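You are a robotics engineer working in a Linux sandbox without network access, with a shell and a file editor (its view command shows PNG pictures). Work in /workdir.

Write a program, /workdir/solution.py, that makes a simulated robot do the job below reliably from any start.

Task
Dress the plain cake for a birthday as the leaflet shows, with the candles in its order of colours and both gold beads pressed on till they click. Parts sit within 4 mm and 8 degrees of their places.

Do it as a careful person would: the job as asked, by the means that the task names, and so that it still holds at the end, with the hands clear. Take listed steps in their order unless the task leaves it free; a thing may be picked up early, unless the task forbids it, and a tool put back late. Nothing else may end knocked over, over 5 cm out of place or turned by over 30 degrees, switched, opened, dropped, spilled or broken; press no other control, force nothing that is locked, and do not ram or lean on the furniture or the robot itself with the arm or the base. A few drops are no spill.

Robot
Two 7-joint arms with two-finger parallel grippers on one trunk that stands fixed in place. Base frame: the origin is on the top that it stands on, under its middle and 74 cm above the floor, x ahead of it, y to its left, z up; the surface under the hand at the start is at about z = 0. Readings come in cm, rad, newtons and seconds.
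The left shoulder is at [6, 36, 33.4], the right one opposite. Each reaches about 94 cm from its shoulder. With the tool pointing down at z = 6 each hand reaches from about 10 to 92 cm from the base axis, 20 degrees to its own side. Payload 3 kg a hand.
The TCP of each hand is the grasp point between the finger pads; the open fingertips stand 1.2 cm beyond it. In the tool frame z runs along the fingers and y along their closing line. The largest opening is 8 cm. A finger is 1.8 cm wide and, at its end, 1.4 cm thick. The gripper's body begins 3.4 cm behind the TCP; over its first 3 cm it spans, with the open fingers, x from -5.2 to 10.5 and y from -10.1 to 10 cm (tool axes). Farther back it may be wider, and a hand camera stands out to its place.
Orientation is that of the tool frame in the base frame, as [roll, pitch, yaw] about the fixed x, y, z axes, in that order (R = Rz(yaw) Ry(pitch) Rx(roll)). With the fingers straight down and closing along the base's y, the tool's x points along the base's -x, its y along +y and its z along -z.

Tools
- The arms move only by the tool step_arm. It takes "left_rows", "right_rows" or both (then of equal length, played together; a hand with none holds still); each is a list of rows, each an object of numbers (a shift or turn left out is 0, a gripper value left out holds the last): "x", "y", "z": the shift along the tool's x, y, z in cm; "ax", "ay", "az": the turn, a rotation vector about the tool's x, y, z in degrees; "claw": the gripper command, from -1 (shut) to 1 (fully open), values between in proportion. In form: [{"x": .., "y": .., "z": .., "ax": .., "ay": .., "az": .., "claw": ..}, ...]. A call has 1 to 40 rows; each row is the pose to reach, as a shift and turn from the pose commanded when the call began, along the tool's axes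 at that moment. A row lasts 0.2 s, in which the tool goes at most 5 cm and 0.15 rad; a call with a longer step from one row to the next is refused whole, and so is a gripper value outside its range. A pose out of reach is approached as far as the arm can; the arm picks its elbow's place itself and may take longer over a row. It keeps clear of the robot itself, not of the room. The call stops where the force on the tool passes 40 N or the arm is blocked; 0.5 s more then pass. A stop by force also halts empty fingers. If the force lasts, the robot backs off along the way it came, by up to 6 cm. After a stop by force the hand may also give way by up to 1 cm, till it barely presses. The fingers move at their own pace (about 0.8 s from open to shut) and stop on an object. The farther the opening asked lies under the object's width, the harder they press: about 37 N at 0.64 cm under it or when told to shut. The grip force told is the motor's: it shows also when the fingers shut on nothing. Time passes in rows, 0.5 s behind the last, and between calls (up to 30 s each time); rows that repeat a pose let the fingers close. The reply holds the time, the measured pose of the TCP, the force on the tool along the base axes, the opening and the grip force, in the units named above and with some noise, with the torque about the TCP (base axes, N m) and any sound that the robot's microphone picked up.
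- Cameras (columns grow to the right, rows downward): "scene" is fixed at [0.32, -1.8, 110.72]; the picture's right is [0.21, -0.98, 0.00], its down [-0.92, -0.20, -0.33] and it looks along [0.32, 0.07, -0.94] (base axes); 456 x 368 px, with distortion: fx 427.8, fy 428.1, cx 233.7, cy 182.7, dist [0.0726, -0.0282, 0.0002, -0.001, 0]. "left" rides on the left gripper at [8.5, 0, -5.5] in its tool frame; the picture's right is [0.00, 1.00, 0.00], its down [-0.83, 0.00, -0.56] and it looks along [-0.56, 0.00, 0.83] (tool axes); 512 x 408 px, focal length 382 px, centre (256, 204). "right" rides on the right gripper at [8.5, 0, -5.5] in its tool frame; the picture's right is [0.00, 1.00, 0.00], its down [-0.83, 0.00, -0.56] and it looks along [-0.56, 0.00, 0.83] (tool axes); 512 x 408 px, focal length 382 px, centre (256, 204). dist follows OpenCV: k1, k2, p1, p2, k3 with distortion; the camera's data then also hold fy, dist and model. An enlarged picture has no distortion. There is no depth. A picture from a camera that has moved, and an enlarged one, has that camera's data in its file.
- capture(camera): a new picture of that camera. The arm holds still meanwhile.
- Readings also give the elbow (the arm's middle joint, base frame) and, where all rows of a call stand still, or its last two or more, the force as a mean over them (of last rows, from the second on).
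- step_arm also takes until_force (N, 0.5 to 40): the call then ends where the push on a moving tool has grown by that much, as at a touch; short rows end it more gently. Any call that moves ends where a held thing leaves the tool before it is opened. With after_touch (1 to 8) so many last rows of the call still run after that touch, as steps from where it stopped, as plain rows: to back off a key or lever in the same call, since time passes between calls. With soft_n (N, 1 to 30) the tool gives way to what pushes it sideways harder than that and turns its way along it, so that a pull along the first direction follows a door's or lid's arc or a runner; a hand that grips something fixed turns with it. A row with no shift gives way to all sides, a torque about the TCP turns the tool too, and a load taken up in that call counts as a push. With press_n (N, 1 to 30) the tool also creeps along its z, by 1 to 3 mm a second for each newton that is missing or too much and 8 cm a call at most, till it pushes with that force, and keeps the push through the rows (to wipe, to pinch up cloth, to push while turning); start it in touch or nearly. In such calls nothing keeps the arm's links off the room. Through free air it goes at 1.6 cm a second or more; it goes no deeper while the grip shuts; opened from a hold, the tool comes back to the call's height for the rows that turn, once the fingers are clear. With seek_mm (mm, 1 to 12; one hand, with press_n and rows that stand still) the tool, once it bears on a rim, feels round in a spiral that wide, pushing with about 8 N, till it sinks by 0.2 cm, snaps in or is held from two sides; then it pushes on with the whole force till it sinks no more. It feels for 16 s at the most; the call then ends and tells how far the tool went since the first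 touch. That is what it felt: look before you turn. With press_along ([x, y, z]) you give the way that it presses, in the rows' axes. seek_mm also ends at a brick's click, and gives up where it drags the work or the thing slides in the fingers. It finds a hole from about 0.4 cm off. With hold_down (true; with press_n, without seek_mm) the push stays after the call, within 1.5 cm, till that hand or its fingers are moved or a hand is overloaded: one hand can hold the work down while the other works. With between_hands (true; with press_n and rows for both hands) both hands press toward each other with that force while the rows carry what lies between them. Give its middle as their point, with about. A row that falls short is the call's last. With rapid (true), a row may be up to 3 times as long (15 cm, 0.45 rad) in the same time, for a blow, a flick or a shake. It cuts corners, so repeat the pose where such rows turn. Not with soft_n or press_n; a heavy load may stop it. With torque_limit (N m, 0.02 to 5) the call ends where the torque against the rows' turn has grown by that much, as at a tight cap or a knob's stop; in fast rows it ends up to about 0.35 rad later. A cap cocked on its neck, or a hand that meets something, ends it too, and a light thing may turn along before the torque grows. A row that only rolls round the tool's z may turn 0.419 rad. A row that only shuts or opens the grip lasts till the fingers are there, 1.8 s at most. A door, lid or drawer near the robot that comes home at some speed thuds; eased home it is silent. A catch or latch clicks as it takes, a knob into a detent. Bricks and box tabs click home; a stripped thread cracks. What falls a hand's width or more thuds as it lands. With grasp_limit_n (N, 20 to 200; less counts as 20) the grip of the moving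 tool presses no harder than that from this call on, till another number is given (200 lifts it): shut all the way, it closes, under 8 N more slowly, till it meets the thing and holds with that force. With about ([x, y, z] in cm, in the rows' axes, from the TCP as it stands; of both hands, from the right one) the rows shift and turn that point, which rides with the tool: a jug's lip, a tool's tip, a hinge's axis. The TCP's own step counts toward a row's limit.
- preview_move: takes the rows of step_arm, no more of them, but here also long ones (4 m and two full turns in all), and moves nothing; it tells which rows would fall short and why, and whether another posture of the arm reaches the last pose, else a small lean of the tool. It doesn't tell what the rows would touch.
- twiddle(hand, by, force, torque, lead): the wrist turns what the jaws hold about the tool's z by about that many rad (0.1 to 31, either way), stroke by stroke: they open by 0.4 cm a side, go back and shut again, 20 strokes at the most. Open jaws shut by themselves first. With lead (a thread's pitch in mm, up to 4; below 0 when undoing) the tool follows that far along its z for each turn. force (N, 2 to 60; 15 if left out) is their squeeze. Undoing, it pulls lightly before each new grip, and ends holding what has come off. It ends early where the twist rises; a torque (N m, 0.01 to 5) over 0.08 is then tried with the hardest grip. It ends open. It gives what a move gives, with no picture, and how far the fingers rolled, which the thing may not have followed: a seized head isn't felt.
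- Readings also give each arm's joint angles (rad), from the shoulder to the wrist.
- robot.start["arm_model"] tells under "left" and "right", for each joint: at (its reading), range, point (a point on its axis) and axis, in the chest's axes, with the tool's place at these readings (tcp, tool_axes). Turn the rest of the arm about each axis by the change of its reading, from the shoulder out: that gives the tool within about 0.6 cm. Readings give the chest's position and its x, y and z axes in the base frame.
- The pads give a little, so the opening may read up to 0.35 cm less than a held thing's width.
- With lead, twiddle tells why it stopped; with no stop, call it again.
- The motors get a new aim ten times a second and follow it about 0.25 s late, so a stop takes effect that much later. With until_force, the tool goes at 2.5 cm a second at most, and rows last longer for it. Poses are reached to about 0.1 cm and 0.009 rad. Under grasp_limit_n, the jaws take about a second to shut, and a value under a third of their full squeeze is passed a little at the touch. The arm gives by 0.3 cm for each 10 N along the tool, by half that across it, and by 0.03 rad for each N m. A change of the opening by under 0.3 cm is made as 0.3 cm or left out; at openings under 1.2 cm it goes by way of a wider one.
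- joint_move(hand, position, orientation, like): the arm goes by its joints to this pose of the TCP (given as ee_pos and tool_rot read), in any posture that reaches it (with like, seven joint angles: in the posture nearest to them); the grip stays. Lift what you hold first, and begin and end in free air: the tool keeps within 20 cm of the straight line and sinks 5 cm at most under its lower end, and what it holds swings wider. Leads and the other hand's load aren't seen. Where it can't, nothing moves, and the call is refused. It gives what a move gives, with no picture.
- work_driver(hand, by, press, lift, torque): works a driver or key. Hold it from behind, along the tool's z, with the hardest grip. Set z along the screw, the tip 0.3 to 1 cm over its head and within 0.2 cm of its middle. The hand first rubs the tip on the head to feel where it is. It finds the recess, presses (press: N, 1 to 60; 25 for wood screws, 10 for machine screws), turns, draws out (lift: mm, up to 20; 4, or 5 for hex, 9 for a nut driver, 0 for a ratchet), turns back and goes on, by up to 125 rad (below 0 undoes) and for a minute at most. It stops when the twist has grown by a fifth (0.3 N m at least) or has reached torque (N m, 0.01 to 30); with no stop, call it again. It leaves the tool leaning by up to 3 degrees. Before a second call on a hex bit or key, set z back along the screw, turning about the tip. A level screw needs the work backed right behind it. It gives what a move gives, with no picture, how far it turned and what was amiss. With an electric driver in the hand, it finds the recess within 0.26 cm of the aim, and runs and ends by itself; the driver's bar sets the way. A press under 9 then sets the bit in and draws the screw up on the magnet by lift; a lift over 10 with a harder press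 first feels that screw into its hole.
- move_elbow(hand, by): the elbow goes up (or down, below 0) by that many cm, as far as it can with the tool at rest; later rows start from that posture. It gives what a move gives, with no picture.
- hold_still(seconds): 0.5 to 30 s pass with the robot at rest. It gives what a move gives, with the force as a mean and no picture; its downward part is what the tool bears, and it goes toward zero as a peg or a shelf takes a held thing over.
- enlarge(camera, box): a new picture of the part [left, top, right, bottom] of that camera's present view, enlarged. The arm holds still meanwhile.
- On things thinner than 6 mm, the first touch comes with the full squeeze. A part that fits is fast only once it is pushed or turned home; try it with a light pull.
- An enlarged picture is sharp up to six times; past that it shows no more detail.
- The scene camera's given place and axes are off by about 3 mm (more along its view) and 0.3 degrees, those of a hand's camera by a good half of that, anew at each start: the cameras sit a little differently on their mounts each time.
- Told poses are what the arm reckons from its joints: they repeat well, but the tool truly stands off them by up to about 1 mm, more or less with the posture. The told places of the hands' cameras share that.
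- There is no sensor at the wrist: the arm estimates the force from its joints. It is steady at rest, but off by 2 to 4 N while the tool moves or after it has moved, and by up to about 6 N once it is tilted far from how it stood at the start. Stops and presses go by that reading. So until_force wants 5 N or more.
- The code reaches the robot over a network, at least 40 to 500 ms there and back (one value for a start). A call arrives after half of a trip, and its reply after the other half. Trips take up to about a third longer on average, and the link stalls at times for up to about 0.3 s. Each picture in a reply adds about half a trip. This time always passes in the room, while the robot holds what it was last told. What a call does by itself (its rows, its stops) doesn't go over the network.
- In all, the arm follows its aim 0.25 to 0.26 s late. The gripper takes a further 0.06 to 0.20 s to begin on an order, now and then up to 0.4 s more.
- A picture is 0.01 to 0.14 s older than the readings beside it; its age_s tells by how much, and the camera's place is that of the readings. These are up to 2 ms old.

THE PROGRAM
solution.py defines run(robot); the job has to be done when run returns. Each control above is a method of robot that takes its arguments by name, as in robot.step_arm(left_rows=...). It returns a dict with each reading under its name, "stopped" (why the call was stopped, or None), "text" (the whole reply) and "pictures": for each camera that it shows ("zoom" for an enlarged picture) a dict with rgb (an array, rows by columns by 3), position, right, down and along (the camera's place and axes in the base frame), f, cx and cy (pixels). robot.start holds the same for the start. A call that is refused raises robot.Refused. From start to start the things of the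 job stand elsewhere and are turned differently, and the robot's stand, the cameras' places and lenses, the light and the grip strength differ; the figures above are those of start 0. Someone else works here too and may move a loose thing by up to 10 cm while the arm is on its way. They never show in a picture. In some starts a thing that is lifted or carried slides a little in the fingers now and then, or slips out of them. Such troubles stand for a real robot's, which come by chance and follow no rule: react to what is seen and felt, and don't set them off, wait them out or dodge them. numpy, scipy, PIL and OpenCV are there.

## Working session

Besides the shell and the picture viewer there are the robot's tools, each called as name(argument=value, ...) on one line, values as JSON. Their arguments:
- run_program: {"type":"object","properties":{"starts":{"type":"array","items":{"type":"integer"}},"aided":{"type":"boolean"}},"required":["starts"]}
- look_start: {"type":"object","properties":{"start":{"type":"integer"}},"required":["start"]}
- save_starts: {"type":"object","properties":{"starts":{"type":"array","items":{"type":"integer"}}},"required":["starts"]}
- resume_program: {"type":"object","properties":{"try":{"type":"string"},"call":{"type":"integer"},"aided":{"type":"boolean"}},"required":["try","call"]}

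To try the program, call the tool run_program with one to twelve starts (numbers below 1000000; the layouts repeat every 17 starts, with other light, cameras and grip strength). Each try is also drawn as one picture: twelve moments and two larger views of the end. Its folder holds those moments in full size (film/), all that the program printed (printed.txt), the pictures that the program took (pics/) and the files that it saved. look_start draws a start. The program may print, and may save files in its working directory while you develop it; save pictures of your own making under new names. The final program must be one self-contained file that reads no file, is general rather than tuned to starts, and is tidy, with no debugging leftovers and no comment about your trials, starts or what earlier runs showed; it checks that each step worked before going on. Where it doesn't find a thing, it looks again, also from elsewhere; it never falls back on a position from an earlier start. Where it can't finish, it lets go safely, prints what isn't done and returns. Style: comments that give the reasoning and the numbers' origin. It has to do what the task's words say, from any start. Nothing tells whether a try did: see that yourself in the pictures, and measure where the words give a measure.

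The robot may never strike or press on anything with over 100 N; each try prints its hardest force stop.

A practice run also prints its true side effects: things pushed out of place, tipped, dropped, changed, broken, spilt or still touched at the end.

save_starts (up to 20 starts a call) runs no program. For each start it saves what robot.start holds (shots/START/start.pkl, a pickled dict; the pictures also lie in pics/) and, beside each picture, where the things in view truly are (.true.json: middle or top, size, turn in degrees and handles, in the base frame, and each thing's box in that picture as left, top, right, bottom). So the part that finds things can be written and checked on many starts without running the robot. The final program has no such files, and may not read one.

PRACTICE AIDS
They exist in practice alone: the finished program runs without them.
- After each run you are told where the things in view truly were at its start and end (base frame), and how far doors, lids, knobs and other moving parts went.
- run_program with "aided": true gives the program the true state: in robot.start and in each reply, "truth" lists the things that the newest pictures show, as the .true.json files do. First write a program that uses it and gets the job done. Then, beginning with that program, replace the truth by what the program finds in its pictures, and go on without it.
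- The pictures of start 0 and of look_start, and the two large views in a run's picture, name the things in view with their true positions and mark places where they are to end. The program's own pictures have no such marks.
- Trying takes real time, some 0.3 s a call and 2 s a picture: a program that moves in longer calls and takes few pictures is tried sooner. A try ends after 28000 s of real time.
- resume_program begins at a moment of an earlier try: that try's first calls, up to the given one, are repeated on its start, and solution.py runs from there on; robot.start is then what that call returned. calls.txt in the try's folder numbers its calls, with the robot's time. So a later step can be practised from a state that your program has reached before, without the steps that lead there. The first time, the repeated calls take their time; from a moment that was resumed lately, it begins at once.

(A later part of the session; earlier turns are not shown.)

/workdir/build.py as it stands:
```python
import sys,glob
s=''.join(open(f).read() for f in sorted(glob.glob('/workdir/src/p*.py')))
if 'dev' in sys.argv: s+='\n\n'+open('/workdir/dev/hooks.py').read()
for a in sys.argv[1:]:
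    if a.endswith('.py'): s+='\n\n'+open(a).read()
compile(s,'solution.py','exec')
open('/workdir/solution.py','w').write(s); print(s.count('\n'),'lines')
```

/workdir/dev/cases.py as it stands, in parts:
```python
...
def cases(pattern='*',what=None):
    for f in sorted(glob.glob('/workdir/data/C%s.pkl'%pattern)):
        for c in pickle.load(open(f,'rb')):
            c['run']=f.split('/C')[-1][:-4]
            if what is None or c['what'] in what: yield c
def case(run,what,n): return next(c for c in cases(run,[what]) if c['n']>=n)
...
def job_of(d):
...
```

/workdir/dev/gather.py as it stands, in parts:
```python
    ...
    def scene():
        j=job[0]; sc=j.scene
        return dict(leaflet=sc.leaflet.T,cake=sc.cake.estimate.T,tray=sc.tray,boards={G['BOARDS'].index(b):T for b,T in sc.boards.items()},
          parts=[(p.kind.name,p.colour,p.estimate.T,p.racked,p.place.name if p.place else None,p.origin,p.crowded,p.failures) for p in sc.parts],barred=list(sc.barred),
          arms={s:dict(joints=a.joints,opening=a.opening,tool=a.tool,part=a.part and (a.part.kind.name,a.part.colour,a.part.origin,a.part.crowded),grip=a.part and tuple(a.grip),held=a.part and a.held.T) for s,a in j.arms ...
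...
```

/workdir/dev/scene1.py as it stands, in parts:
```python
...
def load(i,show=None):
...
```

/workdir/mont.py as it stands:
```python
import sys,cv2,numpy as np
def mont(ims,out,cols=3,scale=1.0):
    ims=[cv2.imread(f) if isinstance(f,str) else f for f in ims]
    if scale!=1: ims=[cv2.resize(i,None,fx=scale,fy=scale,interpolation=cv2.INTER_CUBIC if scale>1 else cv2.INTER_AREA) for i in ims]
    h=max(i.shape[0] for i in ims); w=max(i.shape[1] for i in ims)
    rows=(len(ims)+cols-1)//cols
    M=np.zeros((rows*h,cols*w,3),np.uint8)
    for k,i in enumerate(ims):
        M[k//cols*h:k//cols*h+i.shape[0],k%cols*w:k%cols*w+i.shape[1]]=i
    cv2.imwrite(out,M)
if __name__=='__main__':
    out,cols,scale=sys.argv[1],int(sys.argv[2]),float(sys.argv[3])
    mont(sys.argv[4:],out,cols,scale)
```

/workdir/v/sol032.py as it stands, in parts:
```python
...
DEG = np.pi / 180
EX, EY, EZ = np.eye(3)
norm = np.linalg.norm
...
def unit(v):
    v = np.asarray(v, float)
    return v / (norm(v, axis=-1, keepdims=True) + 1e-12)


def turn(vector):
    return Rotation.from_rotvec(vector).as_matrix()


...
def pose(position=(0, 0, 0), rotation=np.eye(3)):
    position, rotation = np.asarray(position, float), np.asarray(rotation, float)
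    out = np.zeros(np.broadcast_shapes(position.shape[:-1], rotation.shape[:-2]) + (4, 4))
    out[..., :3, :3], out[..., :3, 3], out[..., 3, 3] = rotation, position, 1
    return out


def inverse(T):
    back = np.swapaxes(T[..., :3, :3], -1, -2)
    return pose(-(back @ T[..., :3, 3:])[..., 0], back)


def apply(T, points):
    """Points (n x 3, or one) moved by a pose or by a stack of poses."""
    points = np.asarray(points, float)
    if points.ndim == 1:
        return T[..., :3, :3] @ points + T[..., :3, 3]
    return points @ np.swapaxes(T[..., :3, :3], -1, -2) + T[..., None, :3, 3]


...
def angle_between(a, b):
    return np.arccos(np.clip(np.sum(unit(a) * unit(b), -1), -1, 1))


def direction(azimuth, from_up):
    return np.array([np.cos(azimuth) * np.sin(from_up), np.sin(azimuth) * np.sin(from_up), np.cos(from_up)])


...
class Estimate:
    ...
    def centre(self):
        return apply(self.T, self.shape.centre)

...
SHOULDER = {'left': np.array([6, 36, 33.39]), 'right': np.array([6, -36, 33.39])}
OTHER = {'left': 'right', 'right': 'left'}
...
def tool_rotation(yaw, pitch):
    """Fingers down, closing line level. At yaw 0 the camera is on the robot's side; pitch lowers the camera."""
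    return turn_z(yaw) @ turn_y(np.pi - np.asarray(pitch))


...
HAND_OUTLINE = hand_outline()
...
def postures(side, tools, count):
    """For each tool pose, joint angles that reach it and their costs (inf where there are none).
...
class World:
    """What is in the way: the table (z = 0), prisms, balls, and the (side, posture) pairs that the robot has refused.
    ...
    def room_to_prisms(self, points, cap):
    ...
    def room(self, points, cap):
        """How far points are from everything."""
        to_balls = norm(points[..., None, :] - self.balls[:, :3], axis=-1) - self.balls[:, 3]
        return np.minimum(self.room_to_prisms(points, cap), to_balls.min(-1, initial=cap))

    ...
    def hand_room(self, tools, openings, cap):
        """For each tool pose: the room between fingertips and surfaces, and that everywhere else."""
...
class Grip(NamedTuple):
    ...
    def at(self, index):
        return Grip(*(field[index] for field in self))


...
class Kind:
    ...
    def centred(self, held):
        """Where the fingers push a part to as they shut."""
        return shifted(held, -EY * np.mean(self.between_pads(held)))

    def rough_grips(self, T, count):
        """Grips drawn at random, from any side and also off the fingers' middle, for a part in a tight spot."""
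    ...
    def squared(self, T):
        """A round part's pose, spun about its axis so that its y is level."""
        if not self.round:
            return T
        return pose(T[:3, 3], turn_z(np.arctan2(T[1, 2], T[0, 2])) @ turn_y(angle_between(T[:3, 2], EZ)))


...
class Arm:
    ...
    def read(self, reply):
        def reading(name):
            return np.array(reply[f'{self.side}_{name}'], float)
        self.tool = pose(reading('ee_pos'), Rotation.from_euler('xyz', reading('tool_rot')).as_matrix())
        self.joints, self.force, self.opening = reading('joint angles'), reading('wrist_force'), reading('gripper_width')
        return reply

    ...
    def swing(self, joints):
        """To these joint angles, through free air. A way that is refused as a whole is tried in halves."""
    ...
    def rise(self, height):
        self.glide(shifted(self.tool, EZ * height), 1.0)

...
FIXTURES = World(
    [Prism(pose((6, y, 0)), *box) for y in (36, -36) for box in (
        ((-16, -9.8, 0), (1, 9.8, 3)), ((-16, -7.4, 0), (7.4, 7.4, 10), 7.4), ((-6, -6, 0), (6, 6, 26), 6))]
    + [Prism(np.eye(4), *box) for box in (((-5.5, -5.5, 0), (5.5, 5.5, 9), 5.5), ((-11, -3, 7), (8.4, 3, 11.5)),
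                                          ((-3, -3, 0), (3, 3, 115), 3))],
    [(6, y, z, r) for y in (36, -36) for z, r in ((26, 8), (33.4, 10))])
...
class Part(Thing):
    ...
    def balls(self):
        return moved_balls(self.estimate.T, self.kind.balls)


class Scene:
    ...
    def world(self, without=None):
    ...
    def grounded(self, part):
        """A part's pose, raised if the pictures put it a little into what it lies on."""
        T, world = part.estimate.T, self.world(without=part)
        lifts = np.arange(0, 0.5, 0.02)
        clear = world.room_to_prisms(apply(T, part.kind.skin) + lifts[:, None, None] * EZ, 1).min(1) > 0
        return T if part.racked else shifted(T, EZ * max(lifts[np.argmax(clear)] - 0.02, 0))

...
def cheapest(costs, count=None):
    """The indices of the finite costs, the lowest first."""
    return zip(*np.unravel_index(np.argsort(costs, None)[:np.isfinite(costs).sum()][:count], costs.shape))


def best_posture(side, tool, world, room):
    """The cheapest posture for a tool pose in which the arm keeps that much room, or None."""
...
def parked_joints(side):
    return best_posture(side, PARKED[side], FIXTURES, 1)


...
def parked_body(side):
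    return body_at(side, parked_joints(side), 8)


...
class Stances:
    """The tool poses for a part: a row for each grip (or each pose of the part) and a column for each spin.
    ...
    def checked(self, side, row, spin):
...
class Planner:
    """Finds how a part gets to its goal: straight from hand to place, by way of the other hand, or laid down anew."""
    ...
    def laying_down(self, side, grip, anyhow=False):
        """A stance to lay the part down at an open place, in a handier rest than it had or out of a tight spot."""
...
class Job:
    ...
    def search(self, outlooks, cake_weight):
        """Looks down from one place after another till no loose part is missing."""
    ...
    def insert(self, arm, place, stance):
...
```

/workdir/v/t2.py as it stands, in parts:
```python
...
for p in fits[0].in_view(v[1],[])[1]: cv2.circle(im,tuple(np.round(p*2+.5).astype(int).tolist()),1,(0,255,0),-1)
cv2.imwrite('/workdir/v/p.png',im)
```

```bash
cd /workdir; cat > v/t12.py <<'E'
import sys; sys.path.insert(0,'/workdir/dev')
from lib import *
rec=[r for r in pickle.load(open('runs/034_start13/rec.pkl','rb')) if r[0]=='preview_move']
i=0
for place in ((10.2,-25.2,1.5),(17,-32,1.5)):
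    print(place)
    for yaw in range(-180,180,20):
        line=[]
        for pitch in (-50,-35,-20,-5,10,25):
            T=pose(place,tool_rotation(yaw*DEG,pitch*DEG)); rm=FIXTURES.hand_room(T[None],2.8,6)[:,0]
            if FIXTURES.hand_room(T[None],2.8,3).min()<-1.0 or rm[0]<=0: line.append(' '*15); continue
            t=rec[i][2]['text']; i+=1
            k='OK ' if 'every row' in t else 'ok2' if 'another posture of the arm reaches' in t else 'ln ' if 'it does with' in t else 'no '
            fx=World(FIXTURES.prisms,FIXTURES.balls); q=best_posture('right',T,fx,0.5); c=postures('right',T,150)[1].min()
            pts=apply(T,HAND_OUTLINE[:,:3]+np.outer(HAND_OUTLINE[:,3]*1.4,EY)); ax=np.hypot(pts[:,0]-6,pts[:,1]+36).min()
            line.append('%s %4.1f %4.1f %s'%(k,rm[1],ax,'P' if q is not None else 'c' if np.isfinite(c) else '-'))
        if any(l.strip() for l in line): print('%4d'%yaw,' | '.join(line))
print(i,len(rec))
E
python3 v/t12.py
```

```text
(10.2, -25.2, 1.5)
-180 no  -0.8  0.6 c | no  -0.8  0.7 - |                 | no  -0.9  0.6 - |                 | no  -0.8  3.5 P
-160 no  -0.8  0.6 c | no  -0.8  0.8 - | no  -0.8  0.8 - | no  -0.8  1.8 - | no  -0.8  5.0 - | no  -0.3  6.9 P
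-140 no  -0.8  0.3 c | no  -0.8  0.5 - | no  -0.8  0.3 - | no  -0.8  4.1 - | no  -0.2  7.0 - | ln   0.7  8.3 P
-120 no  -0.8  0.8 - | no  -0.8  1.8 - | no  -0.8  1.5 - | no  -0.8  5.4 - | no  -0.2  7.1 - | ln   0.7  8.6 P
-100 no  -0.8  1.0 - | no  -0.8  1.8 - | no  -0.8  1.5 - | no  -0.8  5.4 - | no  -0.2  7.0 - | ln   0.7  8.5 c
 -80 no  -0.8  0.2 c | no  -0.8  0.7 - | no  -0.8  0.8 - | no  -0.8  3.9 - | no  -0.3  7.0 - | ln  -0.1  8.3 c
 -60 no  -0.8  0.5 c | no  -0.8  0.5 - | no  -0.8  0.7 - | no  -0.8  1.3 - | no  -0.8  4.6 - | no  -0.3  6.6 c
 -40 no  -0.8  0.8 P | no  -0.8  0.8 P |                 | no  -0.9  0.8 - |                 | no  -0.8  3.1 P
 -20 no  -0.8  1.9 - | no  -0.8  1.4 P |                 |                 |                 | no  -0.9  1.4 -
   0 no  -0.3  5.3 P | no  -0.3  4.2 P | no  -0.8  3.2 P |                 | no  -0.8  0.6 - |                
  20 ln   0.1  8.5 P | no  -0.1  7.6 - | no  -0.4  6.6 P | no  -0.8  4.1 - | no  -0.8  0.8 - | no  -0.8  0.6 -
  40 ln   0.1  8.0 P | ln  -0.4  5.9 - | no  -0.4  4.6 P | no  -0.4  4.3 - | no  -0.8  2.7 - | no  -0.8  1.2 -
  60 ln   0.1  8.1 P | ln  -0.4  5.3 - | no  -0.4  3.0 P | no  -0.4  1.3 - | no  -0.8  0.5 - | no  -0.8  0.5 -
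  80 ln   0.1  8.1 P | ln  -0.4  5.3 - | no  -0.4  3.0 P | no  -0.4  1.5 - | no  -0.8  1.0 - | no  -0.8  0.9 -
 100 ln  -0.0  8.1 P | ln  -0.4  6.0 - | no  -0.4  4.9 P | no  -0.5  4.7 - | no  -0.8  2.5 - | no  -0.8  1.5 -
 120 no  -0.3  8.4 P | no  -0.3  7.3 - | no  -0.3  6.2 P | no  -0.8  3.6 - | no  -0.8  0.5 - | no  -0.8  0.6 -
 140 no  -0.4  4.8 P | no  -0.6  3.8 P | no  -0.8  2.7 P |                 | no  -0.9  0.8 - |                
 160 no  -0.8  1.6 - | no  -0.8  1.4 c |                 |                 |                 | no  -0.8  1.4 P
(17, -32, 1.5)
-180 no  -0.8  0.8 - | no  -0.8  1.5 - | no  -0.8  1.2 - | no  -0.8  5.0 - | no  -0.2  7.0 - | ln   0.7  8.4 P
-160 no  -0.8  1.3 - | no  -0.8  2.1 - | no  -0.8  1.9 - | no  -0.8  5.7 - | ln  -0.2  7.3 - | ln   0.7  8.8 P
-140 no  -0.8  0.8 c | no  -0.8  1.5 - | no  -0.8  1.2 - | no  -0.8  5.0 - | no  -0.2  7.0 - | ln   0.7  8.4 P
-120 no  -0.8  1.1 c | no  -0.8  0.7 - | no  -0.8  1.1 - | no  -0.8  2.9 - | no  -0.5  6.3 - | no   0.6  8.3 P
-100 no  -0.8  0.1 c | no  -0.8  0.5 - | no  -0.8  0.2 - | no  -0.9  0.6 - | no  -0.8  3.2 - | no  -0.6  5.1 P
 -80 no  -0.8  1.3 - | no  -0.8  1.3 P |                 | no  -1.0  1.3 - |                 | no  -0.8  1.9 P
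 -60 no  -0.3  3.4 - | no  -0.8  2.4 P | no  -0.8  1.6 - |                 |                 |                
 -40 no  -0.3  6.9 P | no  -0.3  5.8 - | no  -0.8  4.8 P |                 | no  -0.8  0.7 - |                
 -20 ln   0.1  8.4 P | ln   0.1  6.8 - | no  -0.4  6.2 P | no  -0.8  5.3 - | no  -0.8  1.5 - | no  -0.8  0.4 -
   0 ln   0.1  8.1 P | ln  -0.4  5.6 - | no  -0.4  3.7 P | no  -0.4  2.8 - | no  -0.8  2.7 - | no  -0.8  0.9 -
  20 ln   0.1  8.4 P | ln  -0.4  5.6 - | no  -0.4  3.2 P | no  -0.4  1.4 - | no  -0.8  0.3 - | no  -0.8  0.1 -
  40 ln   0.1  8.1 P | ln  -0.4  5.6 - | no  -0.4  3.7 P | no  -0.4  2.8 - | no  -0.8  2.7 - | no  -0.8  0.9 -
  60 ln   0.1  8.4 P | ln   0.1  6.8 - | no  -0.4  6.2 P | no  -0.8  5.3 - | no  -0.8  1.5 - | no  -0.8  0.4 -
  80 no  -0.3  6.9 P | no  -0.3  5.8 P | no  -0.8  4.8 P |                 | no  -0.8  0.7 - |                
 100 no  -0.3  3.4 - | no  -0.8  2.4 P | no  -0.8  1.6 - |                 |                 |                
 120 no  -0.8  1.3 - | no  -0.8  1.3 c |                 | no  -0.9  1.3 - |                 | no  -0.8  1.9 P
 140 no  -0.8  0.1 c | no  -0.8  0.5 - | no  -0.8  0.2 - | no  -0.9  0.6 - | no  -0.8  3.2 - | no  -0.6  5.1 P
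 160 no  -0.8  1.1 c | no  -0.8  0.7 - | no  -0.8  1.1 - | no  -0.8  2.9 - | no  -0.5  6.3 - | ln   0.6  8.3 P
188 188
```

```bash
cd /workdir; cat > v/t13.py <<'E'
import sys; sys.path.insert(0,'/workdir/dev')
from lib import *
rec=[r for r in pickle.load(open('runs/034_start13/rec.pkl','rb')) if r[0]=='preview_move']
i=0; D=[]
for place in ((10.2,-25.2,1.5),(17,-32,1.5)):
    for yaw in range(-180,180,20):
        for pitch in (-50,-35,-20,-5,10,25):
            T=pose(place,tool_rotation(yaw*DEG,pitch*DEG)); rm=FIXTURES.hand_room(T[None],2.8,6)[:,0]
            if FIXTURES.hand_room(T[None],2.8,3).min()<-1.0 or rm[0]<=0: continue
            t=rec[i][2]['text']; i+=1; D.append((T,0))
            m=re.search(r'turned by \[(.*?)\]',t)
            if m:
                v=np.array(eval(m.group(1))); T2=pose(place,turn(v)@T[:3,:3]); D.append((T2,1))
                pts=apply(T2,HAND_OUTLINE[:,:3]+np.outer(HAND_OUTLINE[:,3]*1.4,EY)); r=np.hypot(pts[:,0]-6,pts[:,1]+36); k=r.argmin()
                out=unit((np.array(place)-(6,-36,1.5)))
                print(place[0],yaw,pitch,'lean %.0f'%(norm(v)/DEG),'z.out %.2f tilt %.0f roll %.0f'%(T2[:3,2]@out,angle_between(T2[:3,2],-EZ)/DEG,np.arcsin(T2[2,1])/DEG),'low %.1f'%pts[:,2].min(),'r %.1f at'%r[k],HAND_OUTLINE[k,:3].round(1),re.findall(r'meet the [a-z\' ]*',t)[-1:])
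pickle.dump(D,open('data/selfD.pkl','wb'))
E
python3 v/t13.py
```

```text
10.2 -140 25 lean 30 z.out -0.72 tilt 55 roll -0 low -4.6 r 9.1 at [-0.9  1.4  1.2] []
10.2 -120 25 lean 30 z.out -0.73 tilt 51 roll 17 low -3.6 r 10.1 at [-0.9 -0.   1.2] []
10.2 -100 25 lean 30 z.out -0.60 tilt 50 roll 17 low -3.6 r 9.3 at [-0.9 -1.4  1.2] []
10.2 -80 25 lean 30 z.out -0.71 tilt 55 roll -0 low -4.7 r 9.0 at [-0.9 -1.4  1.2] []
10.2 20 -50 lean 30 z.out -0.65 tilt 80 roll 0 low -2.9 r 8.6 at [ 0.9 -1.4  1.2] ["meet the robot's body"]
10.2 40 -50 lean 15 z.out -0.84 tilt 61 roll -6 low -1.1 r 9.5 at [ 0.9 -1.4  1.2] ["meet the robot's body"]
10.2 40 -35 lean 30 z.out -0.86 tilt 60 roll -15 low -1.3 r 9.8 at [ 0.9 -1.4  1.2] ["meet the robot's body"]
10.2 60 -50 lean 15 z.out -0.88 tilt 62 roll -7 low -1.2 r 10.2 at [ 0.9 -0.   1.2] ["meet the robot's body"]
10.2 60 -35 lean 30 z.out -0.83 tilt 60 roll -14 low -1.3 r 9.8 at [10.7 -1.3 -4.6] ["meet the robot's body"]
10.2 80 -50 lean 15 z.out -0.81 tilt 62 roll -6 low -1.2 r 9.5 at [0.9 1.4 1.2] ["meet the robot's body"]
10.2 80 -35 lean 30 z.out -0.89 tilt 65 roll -0 low -1.4 r 9.9 at [0.9 1.  1.2] ["meet the robot's body"]
10.2 100 -50 lean 15 z.out -0.78 tilt 65 roll -0 low -1.4 r 9.0 at [0.9 1.4 1.2] ["meet the robot's body"]
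10.2 100 -35 lean 30 z.out -0.78 tilt 65 roll 0 low -1.4 r 9.0 at [0.9 1.4 1.2] ["meet the robot's body"]
17 -180 25 lean 30 z.out -0.76 tilt 50 roll 17 low -3.6 r 10.1 at [-0.9  0.   1.2] []
17 -160 10 lean 30 z.out -0.64 tilt 40 roll -0 low -1.8 r 10.3 at [-0.9  0.   1.2] []
17 -160 25 lean 15 z.out -0.64 tilt 40 roll -0 low -1.8 r 10.3 at [-0.9 -0.   1.2] []
17 -140 25 lean 30 z.out -0.77 tilt 55 roll -0 low -4.6 r 9.6 at [-0.9 -1.4  1.2] []
17 -20 -50 lean 15 z.out -0.77 tilt 61 roll -6 low -1.1 r 9.1 at [ 0.9 -1.4  1.2] ["meet the robot's body"]
17 -20 -35 lean 30 z.out -0.69 tilt 65 roll -0 low -1.4 r 8.8 at [ 0.9 -1.4  1.2] ["meet the robot's body"]
17 0 -50 lean 15 z.out -0.87 tilt 62 roll -6 low -1.2 r 10.0 at [ 0.9 -1.   1.2] ["meet the robot's body"]
17 0 -35 lean 30 z.out -0.86 tilt 59 roll -14 low -1.3 r 10.2 at [ 0.9 -0.   1.2] ["meet the robot's body"]
17 20 -50 lean 15 z.out -0.86 tilt 62 roll -6 low -1.2 r 10.1 at [0.9 0.5 1.2] ["meet the robot's body"]
17 20 -35 lean 30 z.out -0.79 tilt 60 roll -15 low -1.4 r 9.6 at [10.7  0.  -4.6] ["meet the robot's body"]
17 40 -50 lean 15 z.out -0.75 tilt 61 roll -6 low -1.1 r 9.2 at [0.9 1.4 1.2] ["meet the robot's body"]
17 40 -35 lean 30 z.out -0.85 tilt 65 roll 0 low -1.4 r 9.6 at [0.9 1.4 1.2] ["meet the robot's body"]
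17 60 -50 lean 15 z.out -0.69 tilt 65 roll -0 low -1.4 r 8.8 at [0.9 1.4 1.2] ["meet the robot's body"]
17 60 -35 lean 30 z.out -0.69 tilt 65 roll -0 low -1.4 r 8.8 at [0.9 1.4 1.2] ["meet the robot's body"]
17 160 25 lean 30 z.out -0.63 tilt 55 roll 0 low -4.6 r 8.8 at [-0.9  1.4  1.2] []
```

```bash
cd /workdir; cat > v/probeB.py <<'E'
def rows_to(arm,target,n=2):
    change = inverse(arm.tool) @ target
    move = np.concatenate([change[:3, 3], Rotation.from_matrix(change[:3, :3]).as_rotvec() / DEG])
    return [dict(zip(('x', 'y', 'z', 'ax', 'ay', 'az'), (move * i / n).tolist())) for i in range(1, n + 1)]
def probe(robot):
    job=Job(robot); out=[]; rng=np.random.default_rng(int(abs(robot.start['left_ee_pos'][0])*100))
    for arm in job.arms.values(): arm.rise(14)
    for arm in job.arms.values(): arm.swing(parked_joints(arm.side))
    for s in ('right','left'):
        arm=job.arms[s]
        arm.swing(best_posture(s,pose((30,-10,30),tool_rotation(0,-0.2)),FIXTURES,1)); n=0
        while n<220:
            mast=n%4==3
            c=np.array((0,0,0) if mast else (6,-36,0))
            place=c+direction(rng.uniform(-90,90)*DEG if mast else rng.uniform(-30 if s=='right' else 30,110)*DEG,np.pi/2)*rng.uniform(10.5,22)+EZ*rng.choice([1.7,1.7,rng.uniform(2,25)])
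            T=pose(place,tool_rotation(rng.uniform(-180,180)*DEG,rng.uniform(-55,35)*DEG))
            rm=FIXTURES.hand_room(T[None],2.8,6)[:,0]
            if not 0<rm[1]<4 or rm[0]<=0 or best_posture(s,T,FIXTURES+parked_body(OTHER[s]),0.5) is None: continue
            r=robot.preview_move(**{s+'_rows':rows_to(arm,T)}); n+=1
            out.append((s,mast,T,r['text']))
        arm.swing(parked_joints(s))
    _pickle.dump(out,open('probe.pkl','wb'))
E
python3 build.py dev v/probeB.py
```

```text
2505 lines
```

run_program(starts=[13,30], aided=true)

```text
start 13: the program ran to its end; ended at 71 s after 448 calls; force stops 0; side effects: none; picture: runs/035_start13/film.png
truly, at the start (base frame, cm): iced plain cake middle [35.7, -0.8, 3.8], turned -90.0 degrees; banner pole middle [43.1, -26.0, 8.4], turned -102.0 degrees; banner pole middle [41.1, -35.8, 8.4], turned -102.0 degrees; birthday banner middle [36.8, -30.2, 2.3], turned -90.0 degrees; birthday cake leaflet middle [61.1, -1.3, 13.3], turned -90.0 degrees; candle board middle [34.7, 26.0, 1.6], turned -87.0 degrees; banner board middle [35.3, -29.5, 1.6], turned -102.0 degrees
truly, at the end (base frame, cm): iced plain cake middle [35.7, -0.8, 3.8], turned -90.0 degrees; banner pole middle [43.1, -26.0, 8.4], turned -102.0 degrees; banner pole middle [41.1, -35.8, 8.4], turned -102.0 degrees; birthday banner middle [36.8, -30.2, 2.3], turned -90.0 degrees; pole bead middle [22.3, -20.3, 0.9], turned 68.0 degrees; pole bead middle [26.2, -37.9, 1.7], turned 76.0 degrees; checked tea towel middle [35.7, 52.4, 2.2], its own corners [[27.4, 59.6, 0.5], [27.4, 46.3, 0.5], [43.0, 45.6, 4.0], [40.0, 59.6, 0.6]], 21% lying open; small blue tray middle [35.5, 52.5, 2.0], turned -90.0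 degrees

start 30: the program ran to its end; ended at 64 s after 448 calls; force stops 0; side effects: none; picture: runs/035_start30/film.png
truly, at the start (base frame, cm): iced plain cake middle [35.7, -0.8, 3.8], turned -90.0 degrees; candle holder middle [40.0, 41.9, 1.9], turned -177.0 degrees; red candle middle [38.9, 21.8, 4.4], turned -87.0 degrees; candle holder middle [45.8, 33.5, 2.7], turned -71.0 degrees; yellow candle middle [38.2, 35.0, 4.4], turned -87.0 degrees; candle holder middle [42.7, 27.8, 2.7], turned -177.0 degrees; green candle middle [39.2, 17.4, 4.4], turned -87.0 degrees; candle holder middle [43.5, 20.3, 2.7], turned -31.0 degrees; blue candle middle [38.7, 26.2, 4.4], turned -87.0 degrees; candle holder middle [33.0, 23.0, 2.7], turned -140.0 degrees; purple candle middle [38.5, 30.6, 4.4], turned -87.0 degrees; banner pole middle [43.1, -26.0, 8.4], turned -102.0 degrees; banner pole middle [41.1, -35.8, 8.4], turned -102.0 degrees; birthday banner middle [36.8, -30.2, 2.3], turned -90.0 degrees; pole bead middle [22.3, -20.3, 0.9], turned 68.0 degrees; pole bead middle [26.2, -37.9, 1.7], turned 76.0 degrees
truly, at the end (base frame, cm): iced plain cake middle [35.7, -0.8, 3.8], turned -90.0 degrees; candle holder middle [40.0, 41.9, 1.9], turned -177.0 degrees; red candle middle [38.9, 21.8, 4.4], turned -87.0 degrees; candle holder middle [45.8, 33.5, 2.7], turned -71.0 degrees; yellow candle middle [38.2, 35.0, 4.4], turned -87.0 degrees; candle holder middle [42.7, 27.8, 2.7], turned -177.0 degrees; green candle middle [39.2, 17.4, 4.4], turned -87.0 degrees; candle holder middle [43.5, 20.3, 2.7], turned -31.0 degrees; blue candle middle [38.7, 26.2, 4.4], turned -87.0 degrees; candle holder middle [33.0, 23.0, 2.7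], turned -140.0 degrees; purple candle middle [38.5, 30.6, 4.4], turned -87.0 degrees; banner pole middle [43.1, -26.0, 8.4], turned -102.0 degrees; banner pole middle [41.1, -35.8, 8.4], turned -102.0 degrees; birthday banner middle [36.8, -30.2, 2.3], turned -90.0 degrees; pole bead middle [22.3, -20.3, 0.9], turned 68.0 degrees; pole bead middle [26.2, -37.9, 1.7], turned 76.0 degrees
```

```bash
cd /workdir; cat v/g1.txt v/g2.txt | wc -l; cat > v/t14.py <<'E'
import sys; sys.path.insert(0,'/workdir/dev')
from lib import *
D=sum((pickle.load(open('runs/035_start%d/probe.pkl'%s,'rb')) for s in (13,30)),[])
ok=np.array(['every row' in t or 'another posture of the arm reaches' in t for _,_,_,t in D])
T=np.array([d[2] for d in D]); mast=np.array([d[1] for d in D]); side=np.array([d[0] for d in D])
pts=apply(T,HAND_OUTLINE[:,:3]+np.outer(HAND_OUTLINE[:,3]*4,EY)); body=HAND_OUTLINE[:,3]==0
rm=FIXTURES.hand_room(T,2.8,6)[1]
if __name__=='__main__':
  for s in ('right','left'):
    for m in (False,True):
        k=(side==s)&(mast==m)
        print(s,'mast' if m else 'ped',' '.join('%.1f:%d/%d'%(a,ok[k&(rm>=a)&(rm<a+.5)].sum(),(k&(rm>=a)&(rm<a+.5)).sum()) for a in np.arange(0,4,.5)))
  r=np.hypot(pts[...,0]-6,pts[...,1]+36); r[:,~body]=99
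  for s in ('right','left'):
    k=(side==s)&~mast; a=r.min(1); z=pts[np.arange(len(T)),r.argmin(1),2]
    for lo,hi in ((0,5),(5,10),(10,15),(15,22),(22,60)):
        kk=k&(z>=lo)&(z<hi); print(s,lo,hi,'ok',np.sort(a[kk&ok])[:6].round(1),'no',np.sort(a[kk&~ok])[-6:].round(1),(kk&ok).sum(),(kk&~ok).sum())
E
python3 v/t14.py
```

```text
19
right ped 0.0:22/53 0.5:27/62 1.0:35/64 1.5:82/94 2.0:41/45 2.5:5/6 3.0:3/4 3.5:2/2
right mast 0.0:17/20 0.5:18/23 1.0:15/17 1.5:23/24 2.0:15/16 2.5:5/5 3.0:3/3 3.5:2/2
left ped 0.0:19/60 0.5:23/60 1.0:39/69 1.5:64/82 2.0:35/41 2.5:3/4 3.0:9/9 3.5:5/5
left mast 0.0:22/25 0.5:16/20 1.0:12/14 1.5:20/22 2.0:16/17 2.5:2/2 3.0:6/6 3.5:4/4
right 0 5 ok [] no [7.9 8.  8.5 8.8 8.8 9.5] 0 6
right 5 10 ok [ 9.6  9.7  9.8  9.9  9.9 10. ] no [10.2 10.2 10.2 10.3 10.3 10.9] 117 72
right 10 15 ok [ 8.6  8.9  9.3  9.7 10.  10. ] no [ 8.9  8.9  9.1  9.1  9.5 10. ] 73 27
right 15 22 ok [7.4 7.8 8.3 8.5 8.6 9. ] no [ 8.2  8.3  8.4  9.7  9.9 11.2] 23 8
right 22 60 ok [ 8.6 10.6 10.6 17.7] no [] 4 0
left 0 5 ok [10.5] no [] 1 0
left 5 10 ok [9.2 9.2 9.4 9.4 9.5 9.6] no [10.1 10.1 10.1 10.1 10.4 13.5] 94 58
left 10 15 ok [ 8.2  9.5  9.8  9.9 10.  10. ] no [ 9.5  9.6  9.8  9.8 10.1 12.8] 57 44
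left 15 22 ok [7.4 8.2 8.3 8.4 8.6 8.6] no [ 9.1  9.1  9.3  9.4 10.1 10.8] 35 16
left 22 60 ok [ 8.9  9.   9.9 10.3 10.8 11.1] no [10.8 10.8 11.2 11.3 12.  12. ] 10 15
```

```bash
cd /workdir; cat > v/t15.py <<'E'
exec(open('v/t14.py').read().split("if __name__")[0])
r=np.hypot(pts[...,0]-6,pts[...,1]+36); r[:,~body]=99
a=r.min(1); k=r.argmin(1); z=pts[np.arange(len(T)),k,2]; P=HAND_OUTLINE[k]
part=np.where(P[:,2]<-10.4,'link',np.where(P[:,0]<-4,'back',np.where(P[:,0]>7,'cam','body')))
for p in ('back','cam','body','link'):
    for lo,hi in ((0,11),(11,16),(16,22),(22,60)):
        kk=~mast&(part==p)&(z>=lo)&(z<hi)
        if kk.any(): print(p,lo,hi,' '.join('%.1f:%d/%d'%(b,ok[m].sum(),m.sum()) for b in np.arange(7,13,.4) for m in [kk&(a>=b)&(a<b+.4)] if m.any()))
for i in np.flatnonzero(~mast&~ok&(a>10.4)): print(side[i],T[i,:3,3].round(0),round(a[i],1),round(z[i]),part[i],re.findall(r'meet the [a-z\' ]*|joint[a-z 0-9]*',D[i][3])[-1:])
print('mast'); 
for i in np.flatnonzero(mast&~ok): 
    rr=np.hypot(pts[i,:,0],pts[i,:,1]); print(side[i][0],'%.1f r%.1f z%.0f'%(rm[i],rr[body].min(),pts[i,body][rr[body].argmin(),2]),end='; ')
E
python3 v/t15.py
```

```text
back 0 11 7.4:0/1 7.8:0/3 8.2:0/3 8.6:0/3 9.0:0/3 9.4:0/3 9.8:0/2 10.2:1/4 10.6:3/3 11.0:5/5 11.4:1/1 11.8:2/2 12.2:2/2 12.6:1/1
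back 11 16 9.0:0/1 9.4:0/1
back 16 22 9.0:1/1 12.6:1/1
back 22 60 9.4:0/1 10.2:0/2
cam 0 11 7.4:0/1 7.8:0/3 8.2:0/7 8.6:0/5 9.0:0/6 9.4:0/1 9.8:6/12 10.2:4/4 10.6:4/5 11.0:5/5 11.4:9/9 11.8:6/6 12.2:4/4 12.6:4/4
cam 11 16 7.0:0/3 7.4:0/5 7.8:0/4 8.2:0/3 8.6:0/4 9.0:0/1 9.4:1/2 9.8:3/3 10.2:2/2 10.6:6/6 11.0:2/2 11.4:8/8 11.8:5/5 12.2:3/3 12.6:1/2
cam 16 22 7.4:1/1 7.8:0/1 9.8:1/1 11.0:1/1 11.4:1/1
cam 22 60 8.6:1/1 9.0:1/1 9.8:0/1 10.2:2/3 10.6:0/3 11.0:1/1
body 0 11 7.4:0/2 7.8:0/17 8.2:0/16 8.6:0/18 9.0:2/14 9.4:6/16 9.8:11/23 10.2:16/17 10.6:11/11 11.0:13/13 11.4:6/6 11.8:9/9 12.2:7/7 12.6:10/10
body 11 16 7.4:0/1 8.6:0/1 9.0:0/2 9.4:1/3 10.2:1/1 10.6:1/1
body 16 22 8.6:1/1 9.0:1/1 10.2:2/2 10.6:2/2 11.0:1/2 12.2:1/1
body 22 60 8.2:1/1 9.8:1/1 10.2:0/1 10.6:1/1 11.0:0/1 11.8:0/1 12.2:1/1
link 0 11 7.8:0/2 8.6:0/2 9.0:1/4 9.8:1/1
link 11 16 7.0:0/5 7.4:1/7 7.8:0/4 8.2:1/5 8.6:2/5 9.0:1/1 9.4:1/3 9.8:4/5 10.2:6/6 10.6:7/7 11.0:4/4 11.4:3/3 11.8:1/1 12.2:2/2 12.6:1/1
link 16 22 7.0:0/1 7.4:1/4 7.8:0/3 8.2:8/11 8.6:2/2 9.0:4/8 9.4:5/6 9.8:1/3 10.2:4/4 10.6:2/3 11.0:3/3 11.4:2/2 11.8:1/1 12.2:1/1
link 22 60 9.4:0/1 10.2:1/2 11.0:1/2 11.8:0/1
left [  7. -17.   2.] 10.8 17 link ['meet the other arm']
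left [ 19. -18.  13.] 11.2 29 link ['meet the other arm']
left [ 10. -15.   2.] 13.5 6 body ['joint 6']
right [ -1. -17.   2.] 10.9 10 cam ['joint 2']
right [ 19. -40.  12.] 11.2 16 body ["meet the robot's body"]
left [ 20. -20.  25.] 10.8 33 cam ['meet the other arm']
left [  7. -21.  19.] 10.8 30 cam ['meet the other arm']
left [  9. -22.  17.] 10.5 22 back ['meet the other arm']
left [ 21. -22.  21.] 10.5 29 body ["meet the robot's body"]
left [ 13. -22.  23.] 10.6 34 cam ['meet the other arm']
left [ 18. -18.  24.] 11.3 28 body ['meet the other arm']
left [ 14. -21.  21.] 12.0 26 body ['meet the other arm']
left [ 11. -18.   2.] 12.8 12 cam ["meet the robot's body"]
left [  8. -17.  19.] 12.0 36 link ['meet the other arm']
left [ 10. -16.  21.] 10.5 37 link ['meet the other arm']
mast
r 0.4 r8.2 z12; r 2.2 r10.4 z31; r 1.4 r10.3 z15; r 0.9 r10.5 z6; r 1.0 r10.3 z12; l 1.2 r7.5 z11; l 0.6 r9.7 z12; l 0.7 r9.7 z9; l 0.7 r7.7 z30; l 0.4 r6.2 z6; l 1.0 r6.8 z10; l 2.4 r6.3 z27; l 0.1 r7.0 z3; r 0.6 r8.7 z9; r 0.6 r18.4 z8; r 1.7 r9.2 z15; r 0.4 r11.9 z12; r 0.8 r9.8 z20; r 0.0 r8.5 z9; r 1.4 r5.4 z14; l 2.0 r9.1 z9; l 1.6 r10.8 z23; l 0.7 r6.7 z19; l 0.4 r6.0 z11; 
```

```bash
cd /workdir; cat v/g1.txt v/g2.txt | awk '$3!=$4'; cat > dev/why.py <<'E'
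from cases import *
import collections
def setup(c):
    job=job_of(c['scene']); part=job.scene.parts[c['part']]; return job,part,Planner(job.scene,part,c['goal'],[])
def plot(job,part,f='/workdir/v/p.png',R=22,tools=()):
    c=part.estimate.centre; x,y=np.meshgrid(np.linspace(R,-R,440)+c[0],np.linspace(R,-R,440)+c[1],indexing='ij'); im=np.full(x.shape+(3,),255,np.uint8); w=job.scene.world()
    for z,col in ((0.3,(200,200,160)),(1.5,(150,200,150)),(3.0,(100,160,220)),(6,(60,60,220)),(12,(120,0,120))):
        p=np.stack([x,y,0*x+z],-1); m=w.room_to_prisms(p,1)<=0
        for b in w.balls:
            if abs(b[2]-z)<b[3]+0.5: m|=np.hypot(x-b[0],y-b[1])<b[3]
        im[m]=col
    for b in part.balls(): cv2.circle(im,(int((R-(b[1]-c[1]))*220/R),int((R-(b[0]-c[0]))*220/R)),int(b[3]*220/R),(0,0,0),-1)
    return im
def why(c):
    job,part,pl=setup(c); kind=part.kind; T=job.scene.grounded(part); print(c['run'],c['n'],kind.name,part.estimate.centre.round(1),'tilt %.0f'%(angle_between(T[:3,2],EZ)/DEG),'crowded',part.crowded,'places',[p[:2] for p in pl.open_places])
    for name,grips,TT in (('proper',kind.grips,kind.squared(T)),('rough',kind.rough_grips(T,40000),T)):
        st=Stances(pl.world,kind,TT,grips,1.5); room=st.world.hand_room(st.tools.reshape(-1,4,4),st.openings.repeat(st.tools.shape[1]),2)
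        print(' ',name,len(grips.cost),'tips ok',(room[0]>.12).sum(),'hand ok',(room.min(0)>.12).sum(),{s:int(np.isfinite(st.costs[s]).sum()) for s in SHOULDER},end=' ')
        for s in SHOULDER:
            idx=list(cheapest(st.costs[s],60)); good=[(r,sp) for r,sp in idx if st.checked(s,r,sp)]
            g=lambda r: grips.at(r)._replace(held=kind.centred(grips.held[r])) if name=='rough' else grips.at(r)
            print(s,'checked %d/%d'%(len(good),len(idx)),'lay',sum(pl.laying_down(s,g(r)) is not None for r,sp in good[:5]),end='; ')
        print()
    return plot(job,part)
if __name__=='__main__':
    ims=[why(case(a.split(':')[0],'picking',int(a.split(':')[1]))) for a in sys.argv[1:]]
    cv2.imwrite('/workdir/v/p.png',np.hstack(ims))
E
for r in 15 14; do grep -m2 "picking -> None" runs/032_start$r/log.txt; done; cd dev; python3 - <<'E'
from cases import *
for c in cases('*',['picking']):
    if c['plan'] is None:
        p=c['scene']['parts'][c['part']]; k=(c['run'],p[0],tuple(p[2][:2,3].round(-0).astype(int)//3))
        if k!=globals().get('last'): print(c['run'],c['n'],p[0],p[2][:3,3].round(1))
        last=k
E
```

```text
029_start0 0 75 733
029_start12 0 70 754
029_start7 0 74 902
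 564   966  118   picking -> None
 570   972  119   picking -> None
 736  1177   89   picking -> None
 812  1305   96   picking -> None
030_start1 393 holder [45.5 21.4  2.2]
030_start5 279 holder [37.2 13.3  1.5]
030_start5 696 candle [33.1  2.   8.6]
030_start6 396 holder [33.4 27.3  2.2]
030_start6 402 holder [44.5 24.3  2.2]
030_start6 408 holder [33.4 27.3  2.2]
030_start6 494 holder [44.5 24.3  2.2]
032_start10 121 banner [ 19.4 -42.5   0.7]
032_start10 373 holder [26.7 26.3  2.2]
032_start10 588 holder [ 50.1 -43.8   1.5]
032_start10 799 holder [47.5 32.2  1.5]
032_start10 824 holder [47.6 33.5  1.5]
032_start10 872 holder [47.2 32.6  1.5]
032_start10 920 holder [49.1 34.4  1.5]
032_start10 984 holder [47.3 33.3  1.5]
032_start10 1054 holder [48.5 34.6  1.5]
032_start10 1078 holder [50.7 31.7  1.5]
032_start10 1102 holder [47.6 32.   1.5]
032_start11 231 bead [42.7 -9.   1.7]
032_start14 736 candle [39.5  3.1  0.5]
032_start14 812 holder [26.1 -7.1  4.3]
032_start15 564 holder [31.2 53.6  1.5]
032_start4 531 holder [26.8 28.8  2.2]
032_start4 540 holder [29.5 30.5  2.2]
032_start4 549 holder [26.8 28.8  2.2]
032_start4 559 holder [29.5 30.5  2.2]
032_start4 994 bead [ 10.2 -25.3   0. ]
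032_start9 273 holder [25.3 18.   0.1]
032_start9 519 holder [25.4 15.5  1.5]
032_start9 579 holder [ 59.3 -26.1   1.5]Traceback (most recent call last):
  File "<stdin>", line 2, in <module>
  File "/workdir/dev/cases.py", line 8, in cases
    if what is None or c['what'] in what: yield c
                       ~^^^^^^^^
KeyError: 'what'
```

```bash
cd /workdir && wc -l src/*.py && ls
```

```text
    93 src/p1_base.py
   342 src/p2_fit.py
   230 src/p3_body.py
   261 src/p4_parts.py
   176 src/p5_arm.py
   304 src/p6_scene.py
   424 src/p7_plan.py
   575 src/p8_job.py
  2405 total
build.py
data
dev
last.sh
mont.py
pics
rep.py
runs
shots
solution.py
src
start0
v
```

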